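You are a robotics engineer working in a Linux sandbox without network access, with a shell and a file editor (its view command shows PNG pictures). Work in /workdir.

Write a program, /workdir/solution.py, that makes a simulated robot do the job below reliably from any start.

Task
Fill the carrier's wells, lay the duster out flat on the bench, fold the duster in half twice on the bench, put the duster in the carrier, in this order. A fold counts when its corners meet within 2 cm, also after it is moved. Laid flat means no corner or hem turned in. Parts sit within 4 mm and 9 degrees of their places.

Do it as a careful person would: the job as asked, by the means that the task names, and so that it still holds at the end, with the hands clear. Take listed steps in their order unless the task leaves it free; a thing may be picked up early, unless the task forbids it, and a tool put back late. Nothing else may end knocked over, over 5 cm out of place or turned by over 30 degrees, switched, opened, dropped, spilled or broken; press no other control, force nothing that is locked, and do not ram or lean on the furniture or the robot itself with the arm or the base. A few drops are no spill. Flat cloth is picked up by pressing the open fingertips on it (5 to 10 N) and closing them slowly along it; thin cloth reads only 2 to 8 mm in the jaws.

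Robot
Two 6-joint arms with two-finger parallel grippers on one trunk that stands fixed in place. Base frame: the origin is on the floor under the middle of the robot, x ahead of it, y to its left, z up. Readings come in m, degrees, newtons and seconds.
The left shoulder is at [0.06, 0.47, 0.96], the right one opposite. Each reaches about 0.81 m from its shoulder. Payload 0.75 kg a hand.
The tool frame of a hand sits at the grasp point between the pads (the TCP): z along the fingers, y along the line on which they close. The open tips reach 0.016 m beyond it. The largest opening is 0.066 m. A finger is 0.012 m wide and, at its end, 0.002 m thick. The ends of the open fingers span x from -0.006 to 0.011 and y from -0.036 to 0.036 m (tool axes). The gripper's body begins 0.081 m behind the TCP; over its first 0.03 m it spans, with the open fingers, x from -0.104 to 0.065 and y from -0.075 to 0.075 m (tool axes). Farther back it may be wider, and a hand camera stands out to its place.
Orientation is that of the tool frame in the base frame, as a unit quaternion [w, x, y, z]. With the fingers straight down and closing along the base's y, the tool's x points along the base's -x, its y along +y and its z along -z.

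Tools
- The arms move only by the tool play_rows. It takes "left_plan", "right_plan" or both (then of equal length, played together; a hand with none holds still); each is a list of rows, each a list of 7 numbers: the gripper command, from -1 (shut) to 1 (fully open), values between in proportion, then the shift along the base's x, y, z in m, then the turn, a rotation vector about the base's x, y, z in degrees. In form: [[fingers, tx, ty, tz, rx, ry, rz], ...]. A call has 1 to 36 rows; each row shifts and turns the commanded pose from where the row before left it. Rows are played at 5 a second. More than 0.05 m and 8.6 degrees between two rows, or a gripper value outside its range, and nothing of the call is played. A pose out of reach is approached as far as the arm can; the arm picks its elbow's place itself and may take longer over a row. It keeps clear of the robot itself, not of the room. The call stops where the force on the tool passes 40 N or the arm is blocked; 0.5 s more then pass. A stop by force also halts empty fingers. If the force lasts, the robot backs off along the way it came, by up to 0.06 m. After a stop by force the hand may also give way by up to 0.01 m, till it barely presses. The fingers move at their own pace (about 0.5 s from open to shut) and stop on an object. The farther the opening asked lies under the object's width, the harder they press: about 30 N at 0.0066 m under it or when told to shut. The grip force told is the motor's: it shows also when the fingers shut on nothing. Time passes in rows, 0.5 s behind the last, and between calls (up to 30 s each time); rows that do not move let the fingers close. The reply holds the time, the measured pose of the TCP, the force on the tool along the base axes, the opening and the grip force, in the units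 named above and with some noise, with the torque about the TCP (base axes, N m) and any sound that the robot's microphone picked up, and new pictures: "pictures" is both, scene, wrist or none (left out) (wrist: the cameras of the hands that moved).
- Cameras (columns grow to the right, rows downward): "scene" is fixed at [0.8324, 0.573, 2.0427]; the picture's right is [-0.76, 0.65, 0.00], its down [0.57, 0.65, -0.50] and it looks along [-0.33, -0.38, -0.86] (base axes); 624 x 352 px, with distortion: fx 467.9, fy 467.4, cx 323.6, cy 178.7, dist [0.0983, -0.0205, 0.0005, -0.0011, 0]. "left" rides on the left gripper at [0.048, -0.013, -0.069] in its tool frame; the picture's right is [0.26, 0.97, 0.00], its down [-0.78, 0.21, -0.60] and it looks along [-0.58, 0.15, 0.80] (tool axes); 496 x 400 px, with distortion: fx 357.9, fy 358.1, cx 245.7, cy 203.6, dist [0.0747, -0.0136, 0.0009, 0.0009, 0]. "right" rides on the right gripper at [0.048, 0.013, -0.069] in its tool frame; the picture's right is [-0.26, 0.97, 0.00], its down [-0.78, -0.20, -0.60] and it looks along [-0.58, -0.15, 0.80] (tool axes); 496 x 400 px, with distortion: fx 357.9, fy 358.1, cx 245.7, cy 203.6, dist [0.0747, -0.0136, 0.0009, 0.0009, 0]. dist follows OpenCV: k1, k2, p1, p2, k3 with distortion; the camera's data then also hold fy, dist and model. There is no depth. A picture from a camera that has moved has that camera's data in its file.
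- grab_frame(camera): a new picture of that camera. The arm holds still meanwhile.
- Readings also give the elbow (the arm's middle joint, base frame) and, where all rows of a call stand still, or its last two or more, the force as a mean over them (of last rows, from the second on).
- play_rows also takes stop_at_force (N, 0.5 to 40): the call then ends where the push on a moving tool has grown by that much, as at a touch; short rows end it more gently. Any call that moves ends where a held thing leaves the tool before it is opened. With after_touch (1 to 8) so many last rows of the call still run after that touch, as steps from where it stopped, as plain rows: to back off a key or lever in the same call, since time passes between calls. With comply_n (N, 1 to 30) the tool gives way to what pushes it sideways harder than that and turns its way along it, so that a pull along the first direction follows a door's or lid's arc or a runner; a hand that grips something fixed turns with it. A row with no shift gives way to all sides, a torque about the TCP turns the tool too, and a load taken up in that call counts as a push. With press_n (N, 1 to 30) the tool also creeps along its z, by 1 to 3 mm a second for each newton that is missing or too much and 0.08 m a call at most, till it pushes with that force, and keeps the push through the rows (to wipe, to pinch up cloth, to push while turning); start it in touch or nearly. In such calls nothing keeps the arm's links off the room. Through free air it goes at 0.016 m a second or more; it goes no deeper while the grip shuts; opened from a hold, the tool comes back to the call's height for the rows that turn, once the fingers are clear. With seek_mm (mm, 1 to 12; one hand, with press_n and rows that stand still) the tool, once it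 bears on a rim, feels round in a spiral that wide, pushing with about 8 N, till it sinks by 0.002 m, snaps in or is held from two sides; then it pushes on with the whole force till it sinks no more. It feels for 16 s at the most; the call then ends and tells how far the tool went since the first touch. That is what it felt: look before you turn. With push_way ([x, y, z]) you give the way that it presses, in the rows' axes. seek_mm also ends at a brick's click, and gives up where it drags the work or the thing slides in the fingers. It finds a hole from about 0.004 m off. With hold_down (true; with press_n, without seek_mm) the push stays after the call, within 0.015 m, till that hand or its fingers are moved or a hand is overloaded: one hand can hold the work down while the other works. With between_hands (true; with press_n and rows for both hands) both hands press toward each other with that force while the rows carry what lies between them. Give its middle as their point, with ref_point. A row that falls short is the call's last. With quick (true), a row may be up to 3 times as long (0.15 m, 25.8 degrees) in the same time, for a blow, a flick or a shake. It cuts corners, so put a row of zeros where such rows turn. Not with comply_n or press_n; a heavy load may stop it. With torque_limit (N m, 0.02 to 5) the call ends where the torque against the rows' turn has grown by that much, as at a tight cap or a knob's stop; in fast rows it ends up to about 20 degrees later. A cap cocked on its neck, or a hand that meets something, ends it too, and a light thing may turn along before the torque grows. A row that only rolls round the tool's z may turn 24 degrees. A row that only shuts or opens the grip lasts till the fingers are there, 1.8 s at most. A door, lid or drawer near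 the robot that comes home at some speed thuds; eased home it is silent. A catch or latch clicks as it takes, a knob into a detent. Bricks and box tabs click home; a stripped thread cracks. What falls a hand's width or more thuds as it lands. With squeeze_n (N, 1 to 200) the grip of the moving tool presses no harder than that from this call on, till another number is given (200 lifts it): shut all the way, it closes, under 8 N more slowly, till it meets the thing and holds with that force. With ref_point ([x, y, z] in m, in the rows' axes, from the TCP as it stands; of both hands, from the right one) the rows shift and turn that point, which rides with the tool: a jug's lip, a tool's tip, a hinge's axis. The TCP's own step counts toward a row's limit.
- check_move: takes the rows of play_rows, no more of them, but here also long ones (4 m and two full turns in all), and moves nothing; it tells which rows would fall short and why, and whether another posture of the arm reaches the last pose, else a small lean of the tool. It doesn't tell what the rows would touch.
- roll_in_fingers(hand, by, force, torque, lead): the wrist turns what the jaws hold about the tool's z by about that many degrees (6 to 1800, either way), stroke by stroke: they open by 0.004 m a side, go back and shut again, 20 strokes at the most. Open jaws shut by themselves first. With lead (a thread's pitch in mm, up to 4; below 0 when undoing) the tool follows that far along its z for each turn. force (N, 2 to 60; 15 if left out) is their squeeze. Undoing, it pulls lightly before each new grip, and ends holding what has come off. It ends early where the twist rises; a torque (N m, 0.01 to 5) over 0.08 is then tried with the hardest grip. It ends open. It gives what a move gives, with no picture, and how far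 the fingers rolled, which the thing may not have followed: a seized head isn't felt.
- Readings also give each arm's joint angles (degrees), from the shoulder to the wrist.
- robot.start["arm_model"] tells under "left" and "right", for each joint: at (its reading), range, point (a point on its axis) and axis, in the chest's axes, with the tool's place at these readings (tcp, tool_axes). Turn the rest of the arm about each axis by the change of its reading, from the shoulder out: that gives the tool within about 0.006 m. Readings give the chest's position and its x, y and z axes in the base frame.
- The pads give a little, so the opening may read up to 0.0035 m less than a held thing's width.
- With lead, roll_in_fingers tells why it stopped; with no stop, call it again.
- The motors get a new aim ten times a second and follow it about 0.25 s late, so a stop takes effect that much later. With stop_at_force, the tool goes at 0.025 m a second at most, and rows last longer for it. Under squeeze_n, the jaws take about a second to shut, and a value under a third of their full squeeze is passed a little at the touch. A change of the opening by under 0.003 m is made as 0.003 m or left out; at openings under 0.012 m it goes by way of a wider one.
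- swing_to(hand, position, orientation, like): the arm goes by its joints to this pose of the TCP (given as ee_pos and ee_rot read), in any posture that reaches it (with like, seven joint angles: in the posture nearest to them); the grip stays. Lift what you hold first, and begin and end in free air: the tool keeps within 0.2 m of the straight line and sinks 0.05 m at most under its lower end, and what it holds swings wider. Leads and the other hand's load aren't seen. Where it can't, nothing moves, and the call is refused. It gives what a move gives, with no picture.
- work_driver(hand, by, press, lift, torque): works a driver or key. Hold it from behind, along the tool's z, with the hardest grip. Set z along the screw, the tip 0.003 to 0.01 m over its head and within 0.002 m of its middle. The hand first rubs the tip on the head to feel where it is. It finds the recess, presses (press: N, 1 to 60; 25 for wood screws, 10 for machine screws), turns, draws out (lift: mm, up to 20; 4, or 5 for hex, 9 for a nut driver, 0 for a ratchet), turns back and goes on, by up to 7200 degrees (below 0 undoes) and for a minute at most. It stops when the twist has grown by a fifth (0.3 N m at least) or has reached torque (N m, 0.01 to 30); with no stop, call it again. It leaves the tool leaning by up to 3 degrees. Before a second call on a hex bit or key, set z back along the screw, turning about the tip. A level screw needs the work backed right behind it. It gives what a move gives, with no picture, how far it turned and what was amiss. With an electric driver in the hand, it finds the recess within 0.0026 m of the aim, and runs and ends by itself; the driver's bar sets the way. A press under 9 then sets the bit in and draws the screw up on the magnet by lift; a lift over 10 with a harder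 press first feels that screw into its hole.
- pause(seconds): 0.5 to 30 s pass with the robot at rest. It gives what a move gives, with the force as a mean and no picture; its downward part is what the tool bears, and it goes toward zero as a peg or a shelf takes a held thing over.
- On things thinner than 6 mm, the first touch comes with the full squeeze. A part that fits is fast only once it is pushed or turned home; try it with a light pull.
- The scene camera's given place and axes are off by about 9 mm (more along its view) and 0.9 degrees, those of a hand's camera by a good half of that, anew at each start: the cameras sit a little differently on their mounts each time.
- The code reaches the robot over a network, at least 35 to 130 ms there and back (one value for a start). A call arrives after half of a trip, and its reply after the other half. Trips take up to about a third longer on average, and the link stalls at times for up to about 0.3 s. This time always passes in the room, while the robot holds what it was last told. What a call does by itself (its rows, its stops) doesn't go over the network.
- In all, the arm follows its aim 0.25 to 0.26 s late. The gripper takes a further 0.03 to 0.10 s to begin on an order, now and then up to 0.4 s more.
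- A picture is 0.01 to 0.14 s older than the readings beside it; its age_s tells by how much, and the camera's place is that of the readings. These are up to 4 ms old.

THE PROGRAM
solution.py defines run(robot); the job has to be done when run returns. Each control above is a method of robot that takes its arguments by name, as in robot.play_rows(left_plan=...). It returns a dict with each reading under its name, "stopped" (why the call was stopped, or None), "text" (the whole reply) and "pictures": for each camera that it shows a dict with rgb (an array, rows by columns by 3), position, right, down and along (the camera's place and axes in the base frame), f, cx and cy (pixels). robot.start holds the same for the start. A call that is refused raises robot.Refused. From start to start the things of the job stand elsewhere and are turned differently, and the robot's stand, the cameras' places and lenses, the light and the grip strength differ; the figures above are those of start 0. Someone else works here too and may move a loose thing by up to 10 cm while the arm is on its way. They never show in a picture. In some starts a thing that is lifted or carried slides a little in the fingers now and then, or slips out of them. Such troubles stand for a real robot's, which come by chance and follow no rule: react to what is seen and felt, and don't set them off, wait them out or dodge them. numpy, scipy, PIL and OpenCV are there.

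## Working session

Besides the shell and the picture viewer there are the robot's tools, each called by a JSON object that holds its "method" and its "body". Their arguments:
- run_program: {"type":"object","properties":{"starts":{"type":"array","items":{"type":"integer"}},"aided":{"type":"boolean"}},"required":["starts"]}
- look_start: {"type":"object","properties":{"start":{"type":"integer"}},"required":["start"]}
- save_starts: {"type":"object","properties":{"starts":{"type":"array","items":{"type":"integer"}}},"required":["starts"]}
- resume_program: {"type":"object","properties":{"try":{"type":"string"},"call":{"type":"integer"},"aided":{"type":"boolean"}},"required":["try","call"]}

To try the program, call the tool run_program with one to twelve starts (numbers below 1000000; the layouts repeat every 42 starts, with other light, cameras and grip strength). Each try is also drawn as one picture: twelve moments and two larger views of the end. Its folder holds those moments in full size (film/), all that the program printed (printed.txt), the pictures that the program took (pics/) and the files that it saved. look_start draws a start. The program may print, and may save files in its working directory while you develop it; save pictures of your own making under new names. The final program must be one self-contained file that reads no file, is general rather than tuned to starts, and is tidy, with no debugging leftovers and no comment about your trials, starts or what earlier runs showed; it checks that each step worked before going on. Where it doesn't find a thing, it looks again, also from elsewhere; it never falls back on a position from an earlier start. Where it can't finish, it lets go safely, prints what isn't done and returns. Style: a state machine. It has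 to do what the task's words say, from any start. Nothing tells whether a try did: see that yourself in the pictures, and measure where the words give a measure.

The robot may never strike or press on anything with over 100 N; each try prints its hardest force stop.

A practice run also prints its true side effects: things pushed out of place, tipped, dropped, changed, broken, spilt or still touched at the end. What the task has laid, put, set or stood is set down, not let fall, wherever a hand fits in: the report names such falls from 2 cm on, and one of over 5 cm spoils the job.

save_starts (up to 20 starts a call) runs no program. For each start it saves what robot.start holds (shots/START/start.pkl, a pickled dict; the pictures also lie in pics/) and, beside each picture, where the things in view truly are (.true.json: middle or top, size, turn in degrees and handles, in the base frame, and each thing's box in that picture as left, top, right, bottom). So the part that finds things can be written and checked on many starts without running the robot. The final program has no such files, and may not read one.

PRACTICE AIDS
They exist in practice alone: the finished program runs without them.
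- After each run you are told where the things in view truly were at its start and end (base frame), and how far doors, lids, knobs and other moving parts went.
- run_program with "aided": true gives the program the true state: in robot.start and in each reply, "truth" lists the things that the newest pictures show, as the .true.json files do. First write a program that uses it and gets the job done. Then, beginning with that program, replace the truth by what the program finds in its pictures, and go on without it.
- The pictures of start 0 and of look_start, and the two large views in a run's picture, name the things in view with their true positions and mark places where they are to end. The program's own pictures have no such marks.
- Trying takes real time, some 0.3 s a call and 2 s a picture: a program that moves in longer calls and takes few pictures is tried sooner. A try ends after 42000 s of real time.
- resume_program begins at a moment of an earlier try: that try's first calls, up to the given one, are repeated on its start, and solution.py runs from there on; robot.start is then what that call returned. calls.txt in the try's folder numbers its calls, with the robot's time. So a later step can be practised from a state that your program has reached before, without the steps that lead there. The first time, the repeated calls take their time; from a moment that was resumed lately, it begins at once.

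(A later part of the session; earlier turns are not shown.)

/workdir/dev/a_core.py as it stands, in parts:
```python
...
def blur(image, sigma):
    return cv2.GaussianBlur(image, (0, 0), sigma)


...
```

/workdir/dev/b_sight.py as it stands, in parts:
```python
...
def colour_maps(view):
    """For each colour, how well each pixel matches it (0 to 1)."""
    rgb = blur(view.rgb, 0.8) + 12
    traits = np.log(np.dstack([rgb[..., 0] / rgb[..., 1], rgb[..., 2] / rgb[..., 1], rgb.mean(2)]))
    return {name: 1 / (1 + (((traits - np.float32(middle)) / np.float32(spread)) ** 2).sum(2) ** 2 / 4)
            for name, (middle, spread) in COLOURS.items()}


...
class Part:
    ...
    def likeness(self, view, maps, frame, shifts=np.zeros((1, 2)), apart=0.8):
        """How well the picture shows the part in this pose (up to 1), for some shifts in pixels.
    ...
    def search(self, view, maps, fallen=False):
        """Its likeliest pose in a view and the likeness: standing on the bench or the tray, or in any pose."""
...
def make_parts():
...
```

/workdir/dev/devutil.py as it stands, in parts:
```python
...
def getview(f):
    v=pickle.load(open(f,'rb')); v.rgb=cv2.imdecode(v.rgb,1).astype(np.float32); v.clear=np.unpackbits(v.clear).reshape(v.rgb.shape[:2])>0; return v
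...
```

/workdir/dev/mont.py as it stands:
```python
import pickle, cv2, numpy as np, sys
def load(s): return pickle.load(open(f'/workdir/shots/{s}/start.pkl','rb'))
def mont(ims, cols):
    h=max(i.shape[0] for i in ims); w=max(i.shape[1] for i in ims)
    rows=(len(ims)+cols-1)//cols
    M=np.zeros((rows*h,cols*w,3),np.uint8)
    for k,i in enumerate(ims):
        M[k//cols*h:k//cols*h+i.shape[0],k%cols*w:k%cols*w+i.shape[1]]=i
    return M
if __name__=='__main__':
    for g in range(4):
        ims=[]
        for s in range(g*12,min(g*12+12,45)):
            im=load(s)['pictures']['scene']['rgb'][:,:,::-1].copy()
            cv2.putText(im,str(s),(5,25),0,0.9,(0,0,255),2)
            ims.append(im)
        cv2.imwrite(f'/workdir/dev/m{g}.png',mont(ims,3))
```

```bash
cd /workdir && cat dev/g_job.py dev/d_setup.py dev/devutil.py; cat solution.py
```

```text
from c_parts import *


# ---------------------------------------------------------------- the state machine

class Job:
    """Each state is a method that does one step, checks it and returns the next state."""

    def __init__(self, robot):
        self.rig = Rig(robot)
        self.calibration = Calibration(self.rig)
        self.parts = make_parts()
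        self.waiting = list(self.parts)
        self.held = self.goal = None        # the carried part in the tool frame, and where it goes
        self.setbacks = collections.Counter()

    @property
    def carrier(self):
        return self.calibration.carrier

    def run(self, state):
        while state is not None:
            try:
                state = state()
            except Setback as setback:
                print(f"{state.__name__}: {setback}")
                state = self.recover(state)

    def recover(self, state):
        self.setbacks[state] += 1
        if self.setbacks[state] > 5:
            return None
        return self.find_parts

    def get_ready(self):
        rig = self.rig
        park(rig, rig.left, rig.right)
        guess = guess_carrier(rig)
        for arm, angles in ((rig.right, RIGHT_ANGLES), (rig.left, LEFT_ANGLES)):
            calibrate_fingers(rig, self.calibration, arm)
            calibrate_arm(rig, self.calibration, arm, guess, angles)
            park(rig, arm)
        return self.find_parts

    # -------- the wells

    def solids(self, part, margin=0.0):
        return carrier_solids(self.carrier) + [solid(other, margin if other in self.waiting else margin / 2)
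                                               for other in self.parts if other is not part and other.frame is not None]

    def find_parts(self):
        """Look over the bench round the carrier until every loose part has been seen."""
        scores = dict.fromkeys(self.waiting, SURE)
        spots = [part.middle for part in self.waiting[:1] if part.frame is not None] + list(apply(self.carrier, [
            (0.2, 0.11, 0.03), (0.2, 0.0, 0.03), (0.2, -0.11, 0.03), (0.04, 0.07, 0), (0.02, -0.11, 0), (0.2, 0.22, 0),
            (0.3, 0.1, 0), (0.3, -0.1, 0), (0.2, -0.24, 0), (0.0, -0.25, 0), (-0.06, 0.07, 0), (0.02, 0.26, 0)]))
        for number, spot in enumerate(spots):
            view, maps = look_down(self.rig, self.rig.right, spot, 0.34, -0.7 * self.rig.right.toward(spot))
            for part in self.waiting:
                if scores[part] < 0.55:
                    scores[part] = part.find(view, maps, scores[part], part.handled or number > 2)
            if min(scores.values()) > (0.45 if number < 5 else SURE):
                break
        for part in self.waiting:
            if scores[part] == SURE:
                part.frame = None
        self.waiting.sort(key=lambda part: part.frame is None)
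        return self.take_part

    def take_part(self):
        rig, arm, part = self.rig, self.rig.right, self.waiting[0]
        if part.frame is None:
            raise Setback(f"the {part.name} is not found")
        view, maps = look_down(rig, arm, part.middle, 0.21, -0.5 * arm.toward(part.middle))
        score = part.find(view, maps, SURE)
        if score == SURE:
            raise Setback(f"the {part.name} is no longer where it was seen")
        frame, part.handled = part.frame, True
        self.goal, spare = well_frame(self.carrier, part.name), self.carrier @ pose(position=COMPARTMENT)
        if length(apply(frame, UP * part.height) - apply(self.goal, UP * part.height)) < 0.008:
            return self.check_part
        cost, hold = plan_hold(arm, part, self.goal, self.solids(part, 0.003))
        if cost > 1.2 and length(frame[:3, 3] - spare[:3, 3]) + (1 - frame[2, 2]) > 0.03:
            other_cost, other_hold = plan_hold(arm, part, spare, self.solids(part, 0.003))
            if other_cost + 0.5 < cost:
                self.goal, hold = spare, other_hold
        if hold is None:
            raise Setback(f"there is no room to take the {part.name}")
        print(part.name, 'cost %.2f lean %.0f score %.2f' % (cost, np.degrees(np.arcsin(-hold[2, 0])), score), frame[:3, 3], self.goal is spare, part.fallen)  # DEV
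        grasp(rig, arm, part, hold)
        self.held = in_fingers(rig, arm, part, inverse(hold))
        return self.place_part

    def place_part(self):
        """Stand the part in its well or, where the grip does not allow that, in the compartment to take it anew."""
        rig, arm, part = self.rig, self.rig.right, self.waiting[0]
        spare = self.carrier @ pose(position=COMPARTMENT)
        for goal in (self.goal, spare):
            _, goal = cheapest(arm, part, goal, inverse(self.held), 0.009, self.solids(part))
            if goal is not None:
                way_ = plan_carry(arm, part, self.held, goal @ inverse(self.held), self.solids(part, 0.012), spare[:3, 3])
                for leg in (way_[0], way_[1:], shifted(goal @ inverse(self.held), UP * 0.038)):
                    rig.move({arm: leg}, speed=0.1)
                    still_held(arm, part)
                self.held = in_fingers(rig, arm, part, self.held)
                if set_down(rig, arm, part, self.held, goal):
                    part.frame = goal
                    return self.take_part if length(goal[:3, 3] - spare[:3, 3]) < 0.01 else self.check_part
        raise Setback(f"the {part.name} cannot be set down")

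    def check_part(self):
        part = self.waiting[0]
        for yaw in (0, 30):
            view, maps = look_down(self.rig, self.rig.right, part.middle, 0.23, yaw - 0.7 * self.rig.right.toward(part.middle))
            follow_carrier(self.calibration, view)
            if seated(part, view, maps, well_frame(self.carrier, part.name)):
                self.waiting.pop(0)
                return self.take_part if self.waiting else None
        raise Setback(f"the {part.name} is not seen in its well")
from a_core import *


# ---------------------------------------------------------------- getting ready

def park(rig, *arms):
    """Take the hands up, then back beside the shoulders."""
    goals = {}
    for arm in arms:
        side = np.sign(arm.shoulder[1])
        rest = pose(hand(10 * side), (arm.shoulder[0] + 0.27, arm.shoulder[1] + 0.06 * side, BENCH + 0.27))
        lifted = shifted(arm.tool, UP * max(0.0, BENCH + 0.2 - arm.tool[2, 3]))
        while arm.stretch(lifted) > 0.97:
            lifted = shifted(lifted, -0.01 * way(arm.toward(lifted[:3, 3])))
        goals[arm] = [lifted, rest]
    rig.move(goals, speed=0.2)


def viewpoint(arm, point, distance, yaw=0.0, lean=0.0, sway=0.0, floor=BENCH + 0.15, spot=(0.0, -0.1)):
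    """A pose within reach that shows the point, as near as may be to the one asked for."""
    toward = arm.toward(point)
    for more in range(0, 70, 4):
        for sign in (1, -1):
            for farther in (0.0, 0.04, 0.08, 0.12, 0.18):
                rotation = turn(way(toward) * np.radians(sway)) @ hand(toward + yaw, lean + sign * more, toward)
                tool = arm.aiming(rotation, point, distance + farther, spot)
                if tool[2, 3] > floor and rotation[2, 2] < -0.6 and arm.reaches(tool):
                    return tool
    raise Setback("no pose shows that place")


def calibrate_fingers(rig, calibration, arm):
    """Find the camera's place on the hand, from the fingertips against the bare bench."""
    side = np.sign(arm.shoulder[1])
    for x, y, yaw in ((0.55, 0.1, 0), (0.56, 0.25, -20), (0.5, 0.0, -40), (0.5, 0.4, 0), (0.55, 0.0, 20)):
        place = (x, y * side + (0.0 if side > 0 else -0.2), BENCH + 0.19)
        tool = pose(hand(arm.toward(place) + yaw * side, 12), place)
        if arm.reaches(tool):
            rig.move({arm: tool}, speed=0.2)
            if calibration.add_fingertips(arm, rig.look(arm)):
                return
    raise Setback("the fingertips are not seen")


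def guess_carrier(rig):
    """Roughly where the carrier stands: from the scene camera, else from the right hand's."""
    low, high = (0.15, -0.8), (0.85, 0.5)
    carrier, score = search_carrier(rig.look_scene(), low, high, range(-180, 180, 4))
    if score > 8:
        return carrier
    for x, y in ((0.4, -0.35), (0.4, -0.15), (0.4, -0.55), (0.6, -0.35), (0.6, -0.1), (0.4, 0.05)):
        rig.move({rig.right: viewpoint(rig.right, (x, y, BENCH), 0.42, lean=-15)}, speed=0.2)
        carrier, score = search_carrier(rig.look(rig.right), low, high, range(-180, 180, 4))
        if score > 9.5:
            return carrier
    raise Setback("the carrier is not found")


def calibrate_arm(rig, calibration, arm, carrier, angles):
    """Look at the wells' rings from several sides."""
    seen = 0
    for distance, yaw, lean, sway in angles:
        if calibration.place is not None:
            carrier = calibration.carrier
        middle, heading = apply(carrier, WELLS_MIDDLE), bearing(carrier[:3, 0])
        rig.move({arm: viewpoint(arm, middle, distance, yaw, lean, sway, spot=(0.0, -0.15))}, speed=0.2)
        seen += calibration.add_rings(arm, rig.look(arm), middle - 0.22, middle + 0.22, heading + np.arange(-12, 13, 4))
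    if seen < 3:
        raise Setback("the wells' rings are not seen")


RIGHT_ANGLES = ((0.32, -10, -15, 0), (0.26, -70, -10, 15), (0.26, -20, 20, -15), (0.26, 40, -5, -12),
                (0.24, 0, -30, 10), (0.25, -35, 5, 25), (0.24, -10, 0, 0))
LEFT_ANGLES = ((0.32, 0, 0, 0), (0.32, -35, 0, 0), (0.32, 30, 0, 0), (0.36, 0, 15, 20), (0.3, -10, 10, -20))
import sys, pickle, time, os, copy
from a_core import *
np.set_printoptions(precision=4,suppress=True,linewidth=200)
def quiet():
    sys.stdout=open('log.txt','w',buffering=1)
def truth_of(reply):
    return {t['name']:t for t in reply.get('truth',[])}
def pack(view):
    v=copy.copy(view); v.rgb=view.rgb.astype(np.uint8); return v
def unpack(v):
    v.rgb=v.rgb.astype(np.float32); return v
class Proxy:
    """counts calls; logs them"""
    def __init__(self,robot,n=0):
        self._r=robot; self.n=n; self.start=robot.start; self.Refused=robot.Refused; self.last=None; self.verbose=False
    def __getattr__(self,name):
        if name.startswith('_'): raise AttributeError(name)
        f=getattr(self._r,name)
        def g(**k):
            self.n+=1
            r=f(**k); self.last=r
            if self.verbose or r.get('stopped'): print('   STOP',str(r.get('stopped'))[11:90])
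            if 'out of reach' in r.get('text',''): print('   #%d'%self.n,[l for l in r['text'].split('\n') if 'out of reach' in l])
            return r
        return g
def save(name,rig,*more):
    rob=rig.robot; rig.robot=None; rep=rig.reply; rig.reply={k:v for k,v in rep.items() if k!='pictures'}
    os.makedirs('/workdir/ck',exist_ok=True)
    pickle.dump((rob.n,os.path.basename(os.getcwd()),rig,more),open('/workdir/ck/%s.pkl'%name,'wb'))
    rig.robot=rob; rig.reply=rep
    print('CHECKPOINT',name,'try',os.path.basename(os.getcwd()),'call',rob.n,file=sys.__stdout__); print('CHECKPOINT',name,rob.n)
def load(name,robot):
    n,_,rig,more=pickle.load(open('/workdir/ck/%s.pkl'%name,'rb'))
    rig.robot=Proxy(robot,n)
    return (rig,)+more
def duster(rig,say=''):
    r=rig.robot.grab_frame(camera='scene'); d=truth_of(r).get('duster')
    if d: print(say,'#%d'%rig.robot.n,'open',d['lies_open'],'top',d['top_z'],'own',d['own_corners'],{k:v for k,v in d.items() if k not in('name','centre','corners','top_z','own_corners','lies_open','box')})
    return d

_look=Rig.look
def look(self,arm):
    v=_look(self,arm); os.makedirs('views',exist_ok=True); w=copy.copy(v); w.rgb=cv2.imencode('.png',np.uint8(v.rgb))[1]; w.clear=np.packbits(v.clear)
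    w.width=arm.width; w.truth=truth_of(self.reply)
    pickle.dump(w,open('views/%03d_%s.pkl'%(self.robot.n,arm.side[0]),'wb')); return v
Rig.look=look
def getview(f):
    v=pickle.load(open(f,'rb')); v.rgb=cv2.imdecode(v.rgb,1).astype(np.float32); v.clear=np.unpackbits(v.clear).reshape(v.rgb.shape[:2])>0; return v
import builtins
_print=builtins.print
def numbered(proxy):
    builtins.print=lambda *a,**k:_print('%3d'%proxy.n,*a,**k)
import sys; sys.path.insert(0,'/workdir/dev')
from devutil import *
from g_job import *
def run(robot):
    quiet(); S=os.getcwd().split('start')[-1]; job=Job(Proxy(robot)); numbered(job.rig.robot); job.run(job.get_ready); park(job.rig,job.rig.right); job.setbacks.clear(); save('filled_'+S,job.rig,job.calibration)
```

```bash
cd /workdir && cat dev/e_cloth.py dev/x_cloth.py dev/f_flat.py; cat dev/vw.py dev/shown.sh
```

```text
from d_setup import *


# ---------------------------------------------------------------- seeing the duster

def yellowness(view):
    """Above zero where the picture shows the duster's colour."""
    red, green, blue = np.moveaxis(blur(view.rgb, 0.7), -1, 0)
    hue = np.minimum(green - 0.62 * red, 1.08 * red - green) / (green + 12)
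    strength = (green - blue) / (green + 20)
    pale = view.clear & (strength < 0.27) & (hue > 0) & (green > 90)
    bench = np.percentile(strength[pale], 70) if pale.sum() > 500 else 0.17
    return np.minimum(strength - bench - 0.13, 2 * hue)


class Outline:
    """The duster from straight above, pieced together from views."""

    def __init__(self, middle, half, step=0.002, height=BENCH + 0.003):
        self.grid, self.height = Grid(middle[:2] - half, middle[:2] + half, step), height
        self.colour = np.full(self.grid.shape, -0.2, np.float32)
        self.known = np.zeros(self.grid.shape, bool)
        self.mask = self.known.copy()
        self.rim = np.zeros((0, 3))

    def add(self, view):
        colour, seen = self.grid.unwarp(view, yellowness(view), self.height)
        fresh = seen & ~self.known
        self.colour[fresh], self.known = colour[fresh], self.known | seen
        patches, count = ndimage.label(ndimage.binary_opening(self.colour > 0))
        if count:
            self.mask = ndimage.binary_fill_holes(patches == np.bincount(patches.ravel())[1:].argmax() + 1)
            contour = max(cv2.findContours(np.uint8(self.mask), cv2.RETR_EXTERNAL, cv2.CHAIN_APPROX_NONE)[0], key=len)
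            self.cells = contour[:, 0, ::-1]
            self.rim = np.c_[self.grid.place(self.cells), np.full(len(contour), BENCH)]
        return self

    @property
    def area(self):
        return self.mask.sum() * self.grid.step ** 2

    @property
    def middle(self):
        return at_height(self.grid.place(np.argwhere(self.mask).mean(0)), BENCH)

    def depth(self, points):
        """How far inside the outline these points lie."""
        field = ndimage.distance_transform_edt(self.mask) - ndimage.distance_transform_edt(~self.mask)
        return sample(field, self.grid.cells(np.atleast_2d(points))[..., ::-1]) * self.grid.step

    def unseen(self):
        """The middle of the longest stretch where the duster runs out of the views, or None."""
        edges, count = ndimage.label(self.mask & ndimage.binary_dilation(~self.known, iterations=2), np.ones((3, 3)))
        if not count:
            return None
        cells = np.argwhere(edges == np.bincount(edges.ravel())[1:].argmax() + 1)
        return at_height(self.grid.place(cells.mean(0)), BENCH)

    def tips(self, reach=0.03):
        """Corners of the outline as (point, inward direction, angle)."""
        along = np.r_[0, np.cumsum(length(np.diff(self.rim, axis=0, append=self.rim[:1])))]

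        def at(distances):
            return np.stack([np.interp(distances, along[:-1], c, period=along[-1]) for c in self.rim.T], -1)
        back, ahead = unit(at(along[:-1] - reach) - self.rim), unit(at(along[:-1] + reach) - self.rim)
        angles = np.degrees(np.arccos(np.clip((back * ahead).sum(1), -1, 1)))
        inward = unit(back + ahead)
        hidden = ndimage.binary_dilation(~self.known, iterations=3)[tuple(self.cells.T)]
        angles[hidden | (self.depth(self.rim + inward * reach / 3) < 0)] = 180
        sharpest = ndimage.minimum_filter1d(angles, int(reach / self.grid.step) | 1, mode="wrap")
        return [(self.rim[i], inward[i], angles[i]) for i in np.flatnonzero((angles == sharpest) & (angles < 135))]


def survey(rig, arm, expected):
    """Look until the whole outline of the duster has been seen."""
    outline, aim = Outline(expected, 0.55), expected
    for sway in (0, 0, 0, 15, -15, 0):
        rig.move({arm: overhead(arm, aim, 0.46, sway)}, speed=0.3, grips={arm: 1})
        outline.add(rig.look(arm))
        if outline.area < 0.002:
            raise Setback("the duster is not there")
        edge = outline.unseen()
        if edge is None:
            return outline
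        aim = edge + 0.04 * unit(edge - outline.middle)
    raise Setback("the duster's outline is partly hidden")


# ---------------------------------------------------------------- handling the duster

def yaw_of(arm):
    return bearing(arm.tool[:3, 1]) - 90


def easiest(arm, tools):
    """The first pose well within reach, else the first within reach at all."""
    tools = [tool for tool in tools if arm.reaches(tool)]
    return next((tool for tool in tools if arm.stretch(tool) < 0.93), min(tools, key=arm.stretch, default=None))


def aloft(arm, point, yaw):
    """A pose with the fingertips at a point in the air, leaning as far as the reach needs."""
    most = 50 + 600 * np.clip(point[2] - BENCH - 0.01, 0, 0.06)
    tool = easiest(arm, [holding(hand(yaw, lean, arm.toward(point)), point) for lean in np.arange(0, most, 5)])
    if tool is None:
        raise Setback("a place is out of reach")
    return tool


def astride(arm, point, closing, freedom=45):
    """A pose with both fingertips on the bench, closing along a bearing as nearly as reach allows."""
    toward = arm.toward(point)
    for change in sorted(range(-freedom, freedom + 1, 15), key=abs):
        yaw = toward + wrap(closing + 90 + change - toward, 180)
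        tool = easiest(arm, [holding(hand(yaw, lean), point) for lean in range(0, 46, 5)])
        if tool is not None:
            return tool
    raise Setback("a place on the duster is out of reach")


def clear_of_bench(arm, height=0.12):
    return aloft(arm, at_height(arm.tip, max(arm.tip[2], BENCH + height)), yaw_of(arm))


def overhead(arm, point, distance, yaw=0.0):
    """A pose that shows a point from as steeply above as the arm can reach."""
    toward, best = arm.toward(point), None
    for spot in (-0.15, -0.3):
        for lean in range(-25, 45, 5):
            tool = arm.aiming(hand(toward + yaw, lean, toward), point, distance, (0.0, spot))
            steepness = unit(apply(tool, arm.mount[:3, 3]) - point)[2] + 0.1 * spot
            if (best is None or steepness > best[0]) and tool[2, 3] > BENCH + 0.09 and arm.stretch(tool) < 0.95 \
                    and arm.reaches(tool):
                best = steepness, tool
    return viewpoint(arm, point, distance) if best is None else best[1]


def close_look(rig, arm, point, closing, opening):
    """The outline round a point, from just above it."""
    rig.move({arm: [clear_of_bench(arm), overhead(arm, point, 0.24)]}, speed=0.25, grips={arm: 1})
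    return Outline(point, 0.09, 0.001).add(rig.look(arm))


def pinch(rig, arm, point, closing, opening, force=7):
    """Press the open fingertips on the cloth and gather it between them."""
    tool = astride(arm, at_height(point, BENCH), closing)
    rig.move({arm: [shifted(tool, UP * 0.08), shifted(tool, UP * 0.045)]}, grips={arm: 2 * opening / OPENING - 1})
    rig.move({arm: shifted(tool, UP * 0.025)}, speed=0.08)
    rig.move({arm: shifted(tool, UP * 0.008)}, speed=0.06)
    rig.play({arm: [None] * 6}, press_n=force, push_way=[0, 0, -1])
    widths = np.r_[np.arange(opening - 0.005, 0.006, -0.005), 0, 0]
    if rig.play({arm: [None] * len(widths)}, {arm: 2 * widths / OPENING - 1}, press_n=force, push_way=[0, 0, -1]):
        rig.set_grip(arm, 0)
from devutil import *
from e_cloth import *
import e_cloth
def st(rig,arm,s):
    print(s,'#%d'%rig.robot.n,'t=%.1f'%rig.reply['time'],'tip',arm.tip,'F',arm.force,'w',arm.width,rig.reply['stopped'],flush=True)
def corners(rig,say=''):
    d=duster(rig,say); return (np.array(d['own_corners']) if d else None), d
_add=Outline.add
def add(self,view):
    f,seen=self.grid.unwarp(view,view.rgb,self.height)
    if not hasattr(self,'rgb'): self.rgb=np.zeros(self.grid.shape+(3,),np.uint8)
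    m=seen&~self.known; self.rgb[m]=np.clip(f[m],0,255)
    return _add(self,view)
Outline.add=add
def draw(o,name,c=None,marks=(),size=480):
    im=np.ascontiguousarray(o.rgb[...,::-1])
    if o.grid.shape[0]>300:
        m=o.grid.cells(o.middle).astype(int); h=int(0.27/o.grid.step); lo=np.maximum(m-h,0); im=im[lo[0]:lo[0]+2*h,lo[1]:lo[1]+2*h]
    else: lo=np.zeros(2)
    k=size/im.shape[0]; im=cv2.resize(im,None,fx=k,fy=k,interpolation=cv2.INTER_CUBIC)
    P=lambda p:tuple(int(v) for v in ((o.grid.cells(p)-lo+0.5)*k)[::-1])
    for p,u,a in o.tips(): cv2.line(im,P(p),P(p+u*0.012),(255,0,0),1); cv2.putText(im,'%d'%a,P(p-u*0.012),0,0.4,(255,0,0),1)
    if c is not None:
        for i,q in enumerate(c): cv2.circle(im,P(q),4,(0,0,255),1); cv2.putText(im,str(i),P(q+0.006),0,0.5,(0,0,255),1)
    for q in marks: cv2.drawMarker(im,P(q),(0,160,0),0,8)
    cv2.imwrite('top_%s.png'%name,im)
def snap(rig,arm,name,p):
    o=survey(rig,arm,np.array(p)); c,d=corners(rig,name+' area %.4f'%o.area); draw(o,name,c); return o,c
def carry(rig,arm,points,yaw,speed=0.2):
    rig.move({arm:[aloft(arm,np.array(p),yaw) for p in points]},speed=speed); st(rig,arm,'carried')
def both(rig,pl,pr,yl,yr,speed=0.2):
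    L,R=rig.left,rig.right
    rig.move({L:[aloft(L,np.array(p),yl) for p in pl],R:[aloft(R,np.array(p),yr) for p in pr]},speed=speed); st(rig,L,'L'); st(rig,R,'R')
def release(rig,*arms,width=0.03):
    rig.play({a:[None]*3 for a in arms},{a:2*width/OPENING-1 for a in arms})
    rig.move({a:clear_of_bench(a) for a in arms})
def draglay(rig,arm,start,end,yaw,L=0.45,speed=0.2):
    start=at_height(start,BENCH); end=at_height(end,BENCH); dd=unit(end-start); D=length(end-start)
    carry(rig,arm,[arm.tip+UP*0.1],yaw_of(arm))
    if arm.width<0.0012: raise Setback('lost')
    carry(rig,arm,[at_height(arm.tip*0.5+start*0.5,BENCH+L*0.85),start+UP*L],yaw); corners(rig,'hanging')
    carry(rig,arm,[start+dd*D*f+UP*(0.03+(L-0.03)*(1-f)) for f in (0.25,0.5,0.75,1)]+[end+UP*0.012],yaw,speed)
def pinch_tip(rig,arm,p,u,name,opening=0.035,inset=0.012):
    o=close_look(rig,arm,p+0.01*u,bearing(u),opening)
    t=min(o.tips(0.025),key=lambda t:length(t[0]-p)); print('tip moved',t[0]-p,t[2])
    p,u=t[:2]; q=p+inset*u; c,d=corners(rig); draw(o,name,c,[q+u*opening/2,q-u*opening/2])
    pinch(rig,arm,q,bearing(u),opening); st(rig,arm,'pinched aim %s'%q)
def take_tip(rig,arm,p,u,name,opening=0.035,inset=0.03,rel=90):
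    for k in range(3):
        o=close_look(rig,arm,p+0.02*u,bearing(u)+rel,0.066)
        t=min(o.tips(0.035),key=lambda t:length(t[0]-p)); print('tip moved',t[0]-p,t[2])
        p,u=t[:2]; q=p+(inset+0.008*k)*u; c,d=corners(rig); w=way(bearing(u)+rel); draw(o,name+str(k),c,[q+w*opening/2,q-w*opening/2])
        pinch(rig,arm,q,bearing(w),opening); st(rig,arm,'pinched aim %s'%q); rig.look(arm)
        rig.move({arm:shifted(arm.tool,UP*0.03)},speed=0.08); st(rig,arm,'lifted')
        if arm.width>0.0012: return
    raise Setback('no hold')
def adopt(rig,robot,n):
    rig.robot=Proxy(robot,n); rig.take(robot.start)
    for a in rig.arms: a.slack=np.zeros(6); a.grip=-1. if a.width<0.01 else 2*a.width/OPENING-1
def sidelook(rig,arm,p,dist=0.4):
    t=arm.toward(p)
    for lean in (55,50,45,40,35,30):
        for d in (dist,dist+0.05,dist+0.1):
            T=arm.aiming(hand(t,lean),p,d,(0,-0.1))
            if arm.reaches(T) and T[2,3]>0.92:
                rig.move({arm:T},speed=0.25,grips={arm:1}); return rig.look(arm)
from x_cloth import *
SIDE=0.33
def W(C,x,y,z=0): return apply(C,(x,y+0.065,z))
def take(rig,arm,p,u,name,opening=0.032,inset=0.028,rel=90,keep=False):
    for k in range(3):
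        o=close_look(rig,arm,p+0.02*u,bearing(u)+rel,0.066)
        tips=[t for t in o.tips(0.03) if length(t[0]-p)<0.05]
        if not tips: draw(o,name+'x'); raise Setback('tip lost')
        t=min(tips,key=lambda t:length(t[0]-p)); print('tip moved',t[0]-p,'angle %.0f'%t[2],'dir change %.0f'%wrap(bearing(t[1])-bearing(u)))
        p=t[0]; u=t[1] if not keep else unit(u+t[1]); q=p+(inset+0.006*k)*u; w=way(bearing(u)+rel); draw(o,name+str(k),None,[q+w*opening/2,q-w*opening/2],300)
        pinch(rig,arm,q,bearing(w),opening); st(rig,arm,'pinched aim %s'%q)
        arm.inward=wrap(bearing(u)-yaw_of(arm)); arm.anchor=arm.tip
        rig.move({arm:shifted(arm.tool,UP*0.025)},speed=0.08); st(rig,arm,'lifted')
        if arm.width>0.0012: return
    raise Setback('no hold')
def go(rig,plans,speed=0.2):
    """plans: arm -> list of (point, inward bearing)"""
    why=rig.move({a:[aloft(a,p,b-a.inward) for p,b in pl] for a,pl in plans.items()},speed=speed)
    for a in plans:
        if a.width<0.0012: raise Setback('lost')
    if why: print('WHY',why)
def inward(arm): return yaw_of(arm)+arm.inward
def shake(rig,arms,direction,amp=0.09,n=3):
    v=way(direction)*amp
    steps=[-0.5,0]+[1,0,-1,0]*n+[0.5]
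    rig.take(rig.robot.play_rows(quick=True,**{a.side+'_plan':[[-1,*map(float,s*v),0,0,0] for s in steps] for a in arms}))
def lay_path(start,d,H,total):
    """hand path from above the touch-down point"""
    return [start+d*total*f+UP*(0.014+(H-0.014)*h) for f,h in ((0.2,0.78),(0.45,0.5),(0.7,0.22),(0.88,0.05),(1,0))]
def kite(rig,C,p,u,tag):
    L=rig.left; yaw=bearing(C[:3,0])
    take(rig,L,p,u,tag+'t')
    start=W(C,-0.06,0.21); d=way(yaw+58); b=bearing(-d)
    go(rig,{L:[(L.tip+UP*0.15,inward(L)),(W(C,0.0,0.33,0.5),b)]})
    shake(rig,[L],L.toward(L.tip)+90); shake(rig,[L],L.toward(L.tip),0.07,2); corners(rig,'shaken')
    go(rig,{L:[(start+UP*0.47,b)]})
    go(rig,{L:[(q,b) for q in lay_path(start,d,0.44,0.44)]}); corners(rig,'laid'); end=L.tip
    release(rig,L)
    o,c=snap(rig,L,tag,start+d*0.22)
    tips=o.tips(); far=max(tips,key=lambda t:length(t[0]-end)); near=max(tips,key=lambda t:length(t[0]-far[0]))
    print('span',length(far[0]-near[0]),far,near)
    return o,far,near
def two(rig,mid,across,span,bl,br,**k):
    L,R=rig.left,rig.right; h=way(across)*span/2
    go(rig,{L:[(m+h,bl) for m in mid],R:[(m-h,br) for m in mid]},**k)
def lift2(rig):
    L,R=rig.left,rig.right
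    go(rig,{a:[(a.tip+UP*0.1,inward(a))] for a in (L,R)})
def triangle(rig,C,far,near,tag):
    L,R=rig.left,rig.right; yaw=bearing(C[:3,0]); axis=unit(near[0]-far[0])
    take(rig,L,near[0],near[1],tag+'l',keep=True); take(rig,R,far[0],unit(far[1]+axis),tag+'r',keep=True)
    span=length(L.anchor-R.anchor)+0.01; print('span',span); lift2(rig)
    y=0.2+span/2
    two(rig,[W(C,-0.05,y,0.3)],yaw+90,span,yaw-90,yaw+90); shake(rig,[L,R],yaw,0.08,2); corners(rig,'stretched')
    start=W(C,-0.12,y)
    two(rig,[start+UP*0.25]+lay_path(start,way(yaw),0.23,0.25),yaw+90,span,yaw-90,yaw+90); corners(rig,'laid')
    release(rig,L)
    o,c=snap(rig,L,tag,start+way(yaw)*0.1)
    return o
def tauten(rig,most=0.46):
    L,R=rig.left,rig.right; w=unit((L.tip-R.tip)*[1,1,0]); base=None
    while length(L.tip-R.tip)<most:
        before=length(L.tip-R.tip)
        rig.move({L:shifted(L.tool,w*0.014)},speed=0.08)
        pull=(R.force-L.force)@w/2; span=length(L.tip-R.tip)
        print('  span %.3f gain %.3f pull %.1f'%(span,span-before,pull))
        if base is None: base=pull
        if span-before<0.007 or pull-base>3: break
    return span
def lay(rig,C,span,y,xs,zs,bl,br,speed=0.2):
    yaw=bearing(C[:3,0])
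    two(rig,[W(C,x,y+span/2,z) for x,z in zip(xs,zs)],yaw+90,span,yaw+bl,yaw+br,speed=speed)
def hem_pinch(rig,arm,p,a,b,name,opening=0.03,edge=0.007,side=0.018,force=7):
    """corner p; a: into the cloth across the held hem; b: along the held hem"""
    for k in range(3):
        o=close_look(rig,arm,p+0.02*(a+b),0,0)
        t=min(o.tips(0.04),key=lambda t:length(t[0]-p)); print('tip moved',t[0]-p,'angle %.0f'%t[2]); p=t[0]
        q=p+a*(edge+0.003*k+opening/2)+b*side; draw(o,name+str(k),None,[q+a*opening/2,q-a*opening/2],300)
        pinch(rig,arm,q,bearing(a),opening,force); st(rig,arm,'pinched aim %s'%q)
        arm.inward=wrap(bearing(a)-yaw_of(arm)); arm.anchor=arm.tip
        rig.move({arm:shifted(arm.tool,UP*0.015)},speed=0.08); st(rig,arm,'lifted')
        if arm.width>0.0012: return
    raise Setback('no hold')
def square(o,C):
    P=[t[0] for t in o.tips(0.05)]; m=o.middle
    return [max(P,key=lambda p:(p-m)@(C[:3,:3]@np.array([sx,sy,0]))) for sx,sy in ((-1,1),(-1,-1),(1,1),(1,-1))]
def pairs(c):
    return np.round([length(c[i]-c[j]) for i in range(4) for j in range(i)],3)
def variant():
    k=int(open('/workdir/ck/variant').read()); open('/workdir/ck/variant','w').write(str(k+1)); return k
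def tilt(T,axis,deg):
    return holding(turn(axis*np.radians(deg))@T[:3,:3],apply(T,TIP))
G=lambda w:2*w/OPENING-1
def lower_tip(rot,w):
    s=-np.sign(rot[2,1]); return TIP+np.array([0,s*(w/2+0.002),0])
def scoop(rig,arm,p,a,yaw,lean,w,force,depth=0.025,tag=''):
    rot=hand(yaw,lean,bearing(a)); loc=lower_tip(rot,w); s=at_height(p-a*0.015,BENCH)
    T=holding(rot,s,loc); print('reach',arm.reaches(T),arm.stretch(T))
    rig.move({arm:[shifted(T,UP*0.08),shifted(T,UP*0.03)]},grips={arm:G(w)}); rig.move({arm:shifted(T,UP*0.006)},speed=0.06)
    rig.play({arm:[None]*6},press_n=force,push_way=[0,0,-1]); print('down',apply(arm.tool,loc),arm.force)
    n=int((0.015+depth)/0.004)
    rig.take(rig.robot.play_rows(**{arm.side+'_plan':[[G(w),*map(float,a*0.004),0,0,0]]*n},press_n=force,push_way=[0,0,-1])); print('slid',apply(arm.tool,loc),arm.force)
    corners(rig,'slid'); rig.look(arm)
    return rot,apply(arm.tool,loc)
def edge_pinch(rig,arm,p,u,d,force=7,margin=0.008,follow=1.0,lead=0.003,tip=0.0,rise=0.0):
    """p on the hem, u inward; inner finger d inside"""
    w=d+margin; q=at_height(p+u*(d-w/2),BENCH)
    T=astride(arm,q,bearing(u),0); T=tilt(T,np.cross(u,UP),tip)
    rig.move({arm:[shifted(T,UP*0.08),shifted(T,UP*0.045)]},grips={arm:G(w)})
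    rig.move({arm:shifted(T,UP*0.025)},speed=0.08); rig.move({arm:shifted(T,UP*0.008)},speed=0.06)
    rig.play({arm:[None]*6},press_n=force,push_way=[0,0,-1]); print('  down: inner at %.4f z %.4f'%((arm.tip-p)@u+arm.width/2,arm.tip[2]),arm.force)
    ws=np.r_[np.arange(w-0.005,0.006,-0.005),0,0]; ss=-np.diff(np.r_[w,np.maximum(ws,0.004)])/2*follow; ss[0]+=lead
    rig.take(rig.robot.play_rows(**{arm.side+'_plan':[[float(G(x)),*map(float,u*s),0,0,0] for x,s in zip(ws,ss)]},press_n=force,push_way=[0,0,-1])); arm.grip=-1.
    if rig.reply['stopped']: rig.set_grip(arm,0)
    print('  shut: inner at %.4f w %.4f'%((arm.tip-p)@u+arm.width/2,arm.width),arm.force)
    arm.inward=wrap(bearing(u)-yaw_of(arm)); arm.anchor=arm.tip
def shot(rig,arm,name): cv2.imwrite('g%s.png'%name,np.uint8(rig.look(arm).rgb[...,::-1]))
def pat(rig,arm,p,closing,w=0.03,force=5):
    T=astride(arm,at_height(p,BENCH),closing)
    rig.move({arm:shifted(T,UP*0.06)},grips={arm:G(w)}); rig.move({arm:shifted(T,UP*0.011)},speed=0.06)
    rig.play({arm:[None]*6},press_n=force,push_way=[0,0,-1]); print('  pat z %.4f'%arm.tip[2]); rig.move({arm:shifted(T,UP*0.06)})
def hem(rig,arm,p,u):
    oo=close_look(rig,arm,p,0,0); s=np.arange(-0.03,0.04,0.0005); return p-u*s[np.argmax(oo.depth(p-s[:,None]*u)<0)]
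def crease_grip(rig,arm,p,u,lean=45,w=0.04,push=0.016):
    y=arm.toward(p)+wrap(bearing(u)+90-arm.toward(p),180); rot=hand(y,lean,bearing(u)); T=lambda s,z,w:holding(rot,at_height(p+u*s,BENCH+z),lower_tip(rot,w))
    print('stretch',arm.stretch(T(push,0,w)))
    rig.move({arm:[T(-0.015,0.08,w),T(-0.015,0.03,w)]},grips={arm:G(w)}); rig.move({arm:T(-0.015,0.008,w)},speed=0.06)
    rig.play({arm:[None]*6},press_n=3,push_way=[0,0,-1]); z=apply(arm.tool,lower_tip(rot,w))[2]-BENCH; print('  down',z,arm.force)
    rig.move({arm:T(push,z,w)},speed=0.04); print('  slid',(apply(arm.tool,lower_tip(rot,w))-p)@u,apply(arm.tool,lower_tip(rot,w))[2],arm.force); shot(rig,arm,'0')
    ws=np.r_[np.arange(w-0.007,0.006,-0.007),0,0]
    rig.play({arm:[T(push,z+0.001,max(x,0.006)) for x in ws]},{arm:G(ws)}); st(rig,arm,'shut'); return y
import sys,glob; sys.path.insert(0,'/workdir/dev')
from devutil import *
from mont import mont
# vw.py cols scale run:from-to ...
ims=[]
for a in sys.argv[3:]:
    r,k=a.split(':'); lo,hi=map(int,k.split('-'))
    for f in sorted(glob.glob('/workdir/runs/%s*/views/*.pkl'%r)):
        if lo<=int(os.path.basename(f).split('_')[0])<=hi:
            im=cv2.resize(np.uint8(getview(f).rgb[...,::-1]),None,fx=float(sys.argv[2]),fy=float(sys.argv[2]),interpolation=cv2.INTER_AREA); cv2.putText(im,os.path.basename(f)[:-4],(3,14),0,0.5,(0,0,255),1); ims.append(im)
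cv2.imwrite('/workdir/dev/v.png',mont(ims,int(sys.argv[1])))
#!/bin/bash
# usage: shown.sh n cols scale globs...   (the n newest runs)
cd /workdir; n=$1; c=$2; s=$3; shift 3; f=""
for d in $(ls -dtr runs/*_start* | tail -$n); do echo "== $d"; cut -c1-${W:-200} $d/log.txt | grep -E "${P:-.}" | tail -${N:-40}
for g in "$@"; do case $g in last:*) IFS=: read _ k p <<<"$g"; f="$f $(ls $d/pics/*$p.png 2>/dev/null | tail -$k)";; first:*) IFS=: read _ j k p <<<"$g"; f="$f $(ls $d/pics/*$p.png 2>/dev/null | tail -n +$j | head -$k)";; *) f="$f $(ls $d/$g 2>/dev/null)";; esac; done; done
if [ -n "${f// /}" ]; then python3 dev/mp.py $c $s $f; else python3 -c "import cv2,numpy as np; cv2.imwrite('/workdir/dev/v.png',np.zeros((8,8,3),np.uint8))"; fi
```

```bash
cd /workdir && cat runs/064_start0/log.txt | tail -50; ls runs/064_start0/views | tr '\n' ' '; python3 dev/vw.py 3 1.0 064_start0:183-187 064_start6:179-186
```

```text
 42 heat paste cost 0.69 lean 16 score 0.66 [ 0.6141 -0.3405  0.7426] False False
 45    near 0.84 [-0.0743  1.0477  2.7723]
 50    in hand 0.97 [ 0.2  0.4 -0.3  1.3 -0.5 -1.5] 0.0459
 54    in hand 0.90 [ 0.2 -0.  -0.6 -0.  -0.4 -0.4] 0.0459
 59    down [1.179  0.5337 0.759 ]
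 63    rings 117 [-0.5719 -1.2093  0.    ] -0.1
 63    seated 0.69 0.48 2.1 mm
 65 contact cleaner cost 0.55 lean 32 score 0.65 [ 0.5992 -0.1463  0.7446] False False
 68    near 0.91 [-0.6086 -1.0124  1.3706]
 75    in hand 0.94 [ 0.2  0.1 -0.2  1.6 -0.5  1.1] 0.0401
 79    in hand 0.96 [ 0.1  0.1 -0.4  0.3 -0.1 -0.2] 0.0401
 84    down [ 3.1461 -1.3347  1.011 ]
 88    rings lost 0
 88    seated 0.70 0.73 1.4 mm
 90 screen spray cost 0.57 lean 16 score 0.61 [ 0.61   -0.2755  0.7426] False False
 93    near 0.97 [-1.4602 -0.1793  2.4231]
100    in hand 0.69 [ 1.  -1.4  2.2  0.3 -0.2  3.4] 0.0333
104    in hand 0.88 [-0.4  2.1  0.8  0.3 -0.  -5.6] 0.0333
109    down [ 0.6323 -0.3092  1.3006]
113    rings lost 0
113    seated 0.68 0.73 4.2 mm
115 dusting brush cost 1.49 lean 48 score 0.52 [ 0.5904 -0.0214  0.7428] False False
118    near 0.88 [-2.1806 -2.7563  4.4315]
124    in hand 0.99 [-0.  -0.7  1.3 -0.4  1.2  0.2] 0.0252
128    in hand 0.79 [ 0.   0.7  0.7  0.8  0.6 -0.1] 0.0252
134    down [0.8643 0.793  1.7465]
138    rings 106 [-0.0677 -0.6171  0.    ] -0.1
138    seated 0.56 0.56 2.1 mm
140 solder dispenser cost 0.47 lean 16 score 0.59 [ 0.6055 -0.2106  0.742 ] False False
143    near 0.91 [-0.9256 -0.4877  3.1596]
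148    in hand 0.95 [-0.   0.  -0.3  0.3 -0.6 -0.5] 0.0218
152    in hand 1.00 [-0.3  0.2 -0.1  0.2  0.7 -0.5] 0.0218
155    down [ 0.9175  0.84   -1.0935]
159    rings 85 [ 0.1849 -0.0585  0.    ] -0.1
159    seated 0.78 0.72 1.6 mm
161 fuse pack cost inf lean 48 score 0.50 [ 0.5973 -0.0809  0.7408] True False
164    near 0.95 [-1.5824 -1.1035  0.9442]
169    in hand 0.97 [ 0.9 -1.6 -0.1 -4.1  0.3 -3.8] 0.0418
173    in hand 1.00 [ 0.4  0.1 -0.2  0.2 -0.1 -0.2] 0.0418
179    down [1.5736 2.1704 1.748 ]
183 take_part: the fuse pack is no longer where it was seen
197 take_part: the fuse pack is no longer where it was seen
211 take_part: the fuse pack is no longer where it was seen
225 take_part: the fuse pack is no longer where it was seen
239 take_part: the fuse pack is no longer where it was seen
253 take_part: the fuse pack is no longer where it was seen
254 CHECKPOINT filled_0 254
004_r.pkl 006_r.pkl 008_r.pkl 010_r.pkl 012_r.pkl 014_r.pkl 016_r.pkl 018_r.pkl 020_r.pkl 023_l.pkl 025_l.pkl 027_l.pkl 029_l.pkl 031_l.pkl 033_l.pkl 036_r.pkl 038_r.pkl 040_r.pkl 042_r.pkl 045_r.pkl 050_r.pkl 054_r.pkl 063_r.pkl 065_r.pkl 068_r.pkl 075_r.pkl 079_r.pkl 088_r.pkl 090_r.pkl 093_r.pkl 100_r.pkl 104_r.pkl 113_r.pkl 115_r.pkl 118_r.pkl 124_r.pkl 128_r.pkl 138_r.pkl 140_r.pkl 143_r.pkl 148_r.pkl 152_r.pkl 159_r.pkl 161_r.pkl 164_r.pkl 169_r.pkl 173_r.pkl 183_r.pkl 185_r.pkl 187_r.pkl 189_r.pkl 191_r.pkl 193_r.pkl 195_r.pkl 197_r.pkl 199_r.pkl 201_r.pkl 203_r.pkl 205_r.pkl 207_r.pkl 209_r.pkl 211_r.pkl 213_r.pkl 215_r.pkl 217_r.pkl 219_r.pkl 221_r.pkl 223_r.pkl 225_r.pkl 227_r.pkl 229_r.pkl 231_r.pkl 233_r.pkl 235_r.pkl 237_r.pkl 239_r.pkl 241_r.pkl 243_r.pkl 245_r.pkl 247_r.pkl 249_r.pkl 251_r.pkl 253_r.pkl 
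```

View /workdir/dev/v.png

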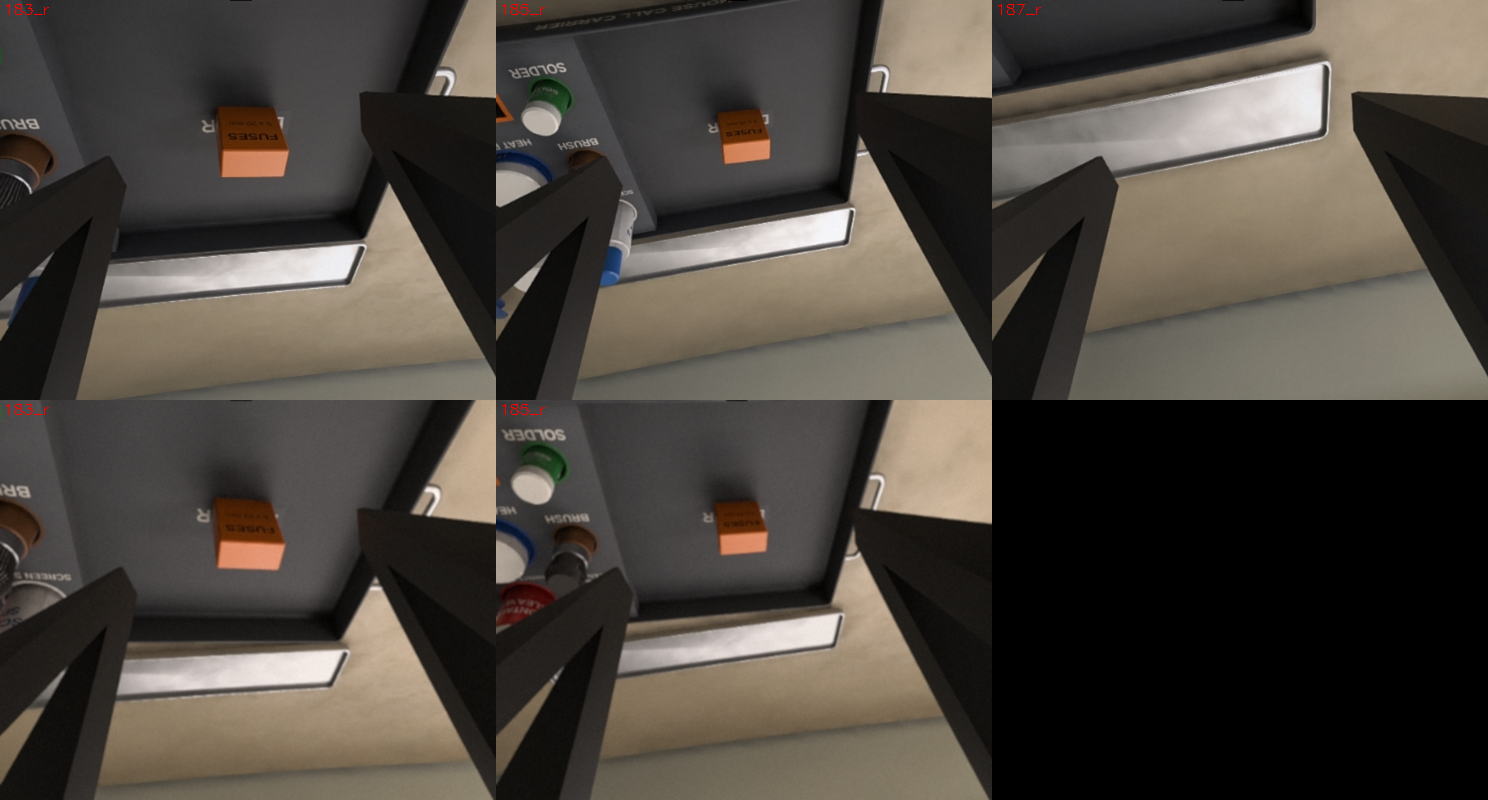

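```bash
cd /workdir && cat > dev/t30.py <<'E'
import sys,glob; sys.path.insert(0,'/workdir/dev')
from devutil import *
from b_sight import *
for r,k in (('064_start0',183),('064_start0',185),('064_start0',161),('064_start6',183),('064_start6',185),('064_start6',161)):
    try: v=getview('/workdir/runs/%s/views/%03d_r.pkl'%(r,k))
    except Exception as e: print(e); continue
    m=colour_maps(v); p=make_parts()[-1]
    rgb=blur(v.rgb,0.8)+12; tr=np.log(np.dstack([rgb[...,0]/rgb[...,1],rgb[...,2]/rgb[...,1],rgb.mean(2)]))
    mask=ndimage.binary_erosion((tr[...,0]>0.35)&(tr[...,1]<-0.25),iterations=2)
    l,n=ndimage.label(mask); mask=l==np.bincount(l.ravel())[1:].argmax()+1
    t=tr[mask]; 
    for sel in (t[:,2]<4.5,t[:,2]>=4.5):
        if sel.any(): print(r,k,sel.sum(),np.percentile(t[sel],[10,50,90],axis=0).T.round(2).tolist(),m['orange'][mask][sel].mean().round(2))
    print('   ',p.search(v,m)[1])
E
python3 dev/t30.py; cat runs/064_start6/log.txt | head -50
```

```text
064_start0 183 2465 [[0.61, 0.64, 0.66], [-1.12, -0.98, -0.78], [3.77, 3.93, 4.1]] 0.18
064_start0 183 1438 [[0.39, 0.41, 0.48], [-0.4, -0.3, -0.27], [4.89, 5.06, 5.1]] 0.43
    0.0
064_start0 185 1254 [[0.62, 0.64, 0.67], [-1.12, -1.0, -0.84], [3.81, 3.95, 4.12]] 0.16
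064_start0 185 743 [[0.42, 0.44, 0.48], [-0.42, -0.34, -0.31], [4.92, 5.06, 5.1]] 0.54
    0.0
064_start0 161 3184 [[0.49, 0.57, 0.62], [-0.73, -0.57, -0.43], [3.75, 4.02, 4.26]] 0.65
064_start0 161 1491 [[0.39, 0.41, 0.47], [-0.39, -0.3, -0.27], [4.89, 5.0, 5.04]] 0.45
    0.4800875186920166
064_start6 183 2357 [[0.65, 0.67, 0.7], [-1.12, -0.98, -0.8], [3.81, 3.94, 4.11]] 0.16
064_start6 183 748 [[0.41, 0.43, 0.56], [-0.49, -0.28, -0.26], [4.74, 5.13, 5.15]] 0.46
    0.0
064_start6 185 1228 [[0.65, 0.67, 0.7], [-1.08, -0.97, -0.83], [3.78, 3.9, 4.08]] 0.15
064_start6 185 725 [[0.42, 0.43, 0.5], [-0.4, -0.29, -0.27], [4.87, 5.1, 5.13]] 0.45
    0.0
064_start6 161 2931 [[0.51, 0.6, 0.64], [-0.73, -0.6, -0.43], [3.78, 4.06, 4.33]] 0.65
064_start6 161 281 [[0.41, 0.45, 0.61], [-0.61, -0.31, -0.26], [4.58, 4.96, 5.08]] 0.61
    0.426114559173584
 50 heat paste cost 0.38 lean -0 score 0.42 [ 0.5933 -0.4049  0.7434] False False
 53    near 0.81 [0.9217 0.7881 2.4251]
 58    in hand 0.97 [ 0.4 -0.3  0.7 -1.2 -0.5 -2.1] 0.0464
 62    in hand 0.95 [-0.3  0.3  0.4  0.4  0.3 -0.4] 0.0464
 68    down [ 0.1149  0.5864 -0.1206]
 72    rings 152 [-1.2835 -0.9382  0.    ] -0.1
 72    seated 0.74 0.57 1.8 mm
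 74 contact cleaner cost 0.31 lean 16 score 0.48 [ 0.5963 -0.2104  0.745 ] False False
 77    near 0.86 [-0.433  -0.0061  1.0609]
 82    in hand 0.93 [ 0.5  0.3 -0.2  0.4 -1.1 -1.4] 0.04
 86    in hand 0.88 [ 0.   0.5  0.   0.8  0.2 -0. ] 0.04
 89    down [ 1.0602 -0.8384  0.1545]
 93    rings lost 0
 93    seated 0.68 0.61 2.0 mm
 95 screen spray cost 0.26 lean 0 score 0.46 [ 0.5963 -0.3399  0.7422] False False
 98    near 0.90 [-1.3127  0.2051  2.6134]
103    in hand 0.94 [ 0.9 -0.9  0.9 -4.3 -0.9 -5. ] 0.0333
107    in hand 0.89 [-0.   0.3  0.1  0.5 -0.2 -0.4] 0.0333
111    down [ 1.3336 -1.8617  0.4034]
115    rings lost 0
115    seated 0.52 0.57 3.3 mm
117 dusting brush cost 0.78 lean 32 score 0.49 [ 0.5989 -0.0853  0.743 ] False False
120    near 0.95 [-2.4837 -0.5802  4.4899]
125    in hand 0.80 [ 0.2  0.6 -0.6  0.9 -0.5  1.1] 0.0274
129    in hand 0.86 [-0.1  1.  -0.1  0.8  0.1 -0.6] 0.0274
134    down [2.6949 0.3249 0.492 ]
138    rings 91 [-0.194  -0.8238  0.    ] 0.0
138    seated 0.62 0.51 1.5 mm
140 solder dispenser cost 0.15 lean 8 score 0.38 [ 0.5961 -0.2751  0.7427] False False
143    near 0.84 [-0.1949  0.2203  2.6271]
148    in hand 0.97 [ 0.7 -0.1 -0.  -0.1 -1.1 -1.3] 0.0215
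152    in hand 0.96 [-0.3  0.4  0.3  0.3  0.7 -0.8] 0.0215
155    down [ 0.0558 -0.0484 -0.713 ]
159    rings 81 [-0.1678  0.1354  0.    ] 0.0
159    seated 0.71 0.63 1.9 mm
161 fuse pack cost 1.93 lean 32 score 0.43 [ 0.6006 -0.1447  0.7413] True False
164    near 0.91 [-2.3202 -1.4935  4.8899]
169    in hand 1.00 [ 1.2 -1.   1.2 -0.3 -0.5 -0.7] 0.0414
173    in hand 1.00 [ 0.2  0.6  0.4  0.2  0.2 -1.1] 0.0414
179    down [0.2991 1.5304 2.1541]
183 take_part: the fuse pack is no longer where it was seen
209 take_part: the fuse pack is not found
233 take_part: the fuse pack is not found
257 take_part: the fuse pack is not found
281 take_part: the fuse pack is not found
305 take_part: the fuse pack is not found
306 CHECKPOINT filled_6 306
```

```bash
cd /workdir && ls -d runs/*/views | tr '\n' ' '; cat > dev/t31.py <<'E'
import sys,glob,re; sys.path.insert(0,'/workdir/dev')
from devutil import *
from b_sight import *
# collect labelled poses from the logs: close looks
out=[]
for d in sorted(glob.glob('/workdir/runs/06[1-4]_*/views')):
    d=os.path.dirname(d); files=sorted(glob.glob(d+'/views/*_r.pkl'))
    for p in make_parts():
        best=[]
        for f in files[8:48]:
            v=getview(f)
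            if v.width<0.06: continue
            m=colour_maps(v); fr,s=p.search(v,m)
            if s>0.36: best.append((f,p.name,fr,s,p.likeness(v,m,fr)[0]))
        out+=best
    print(d,len(out),flush=True)
pickle.dump(out,open('/workdir/ck/labels.pkl','wb'))
E
time python3 dev/t31.py
```

```text
runs/064_start0/views runs/064_start6/views /workdir/runs/064_start0 31
/workdir/runs/064_start6 52
real	0m32.027s
user	0m29.959s
sys	0m1.168s
```

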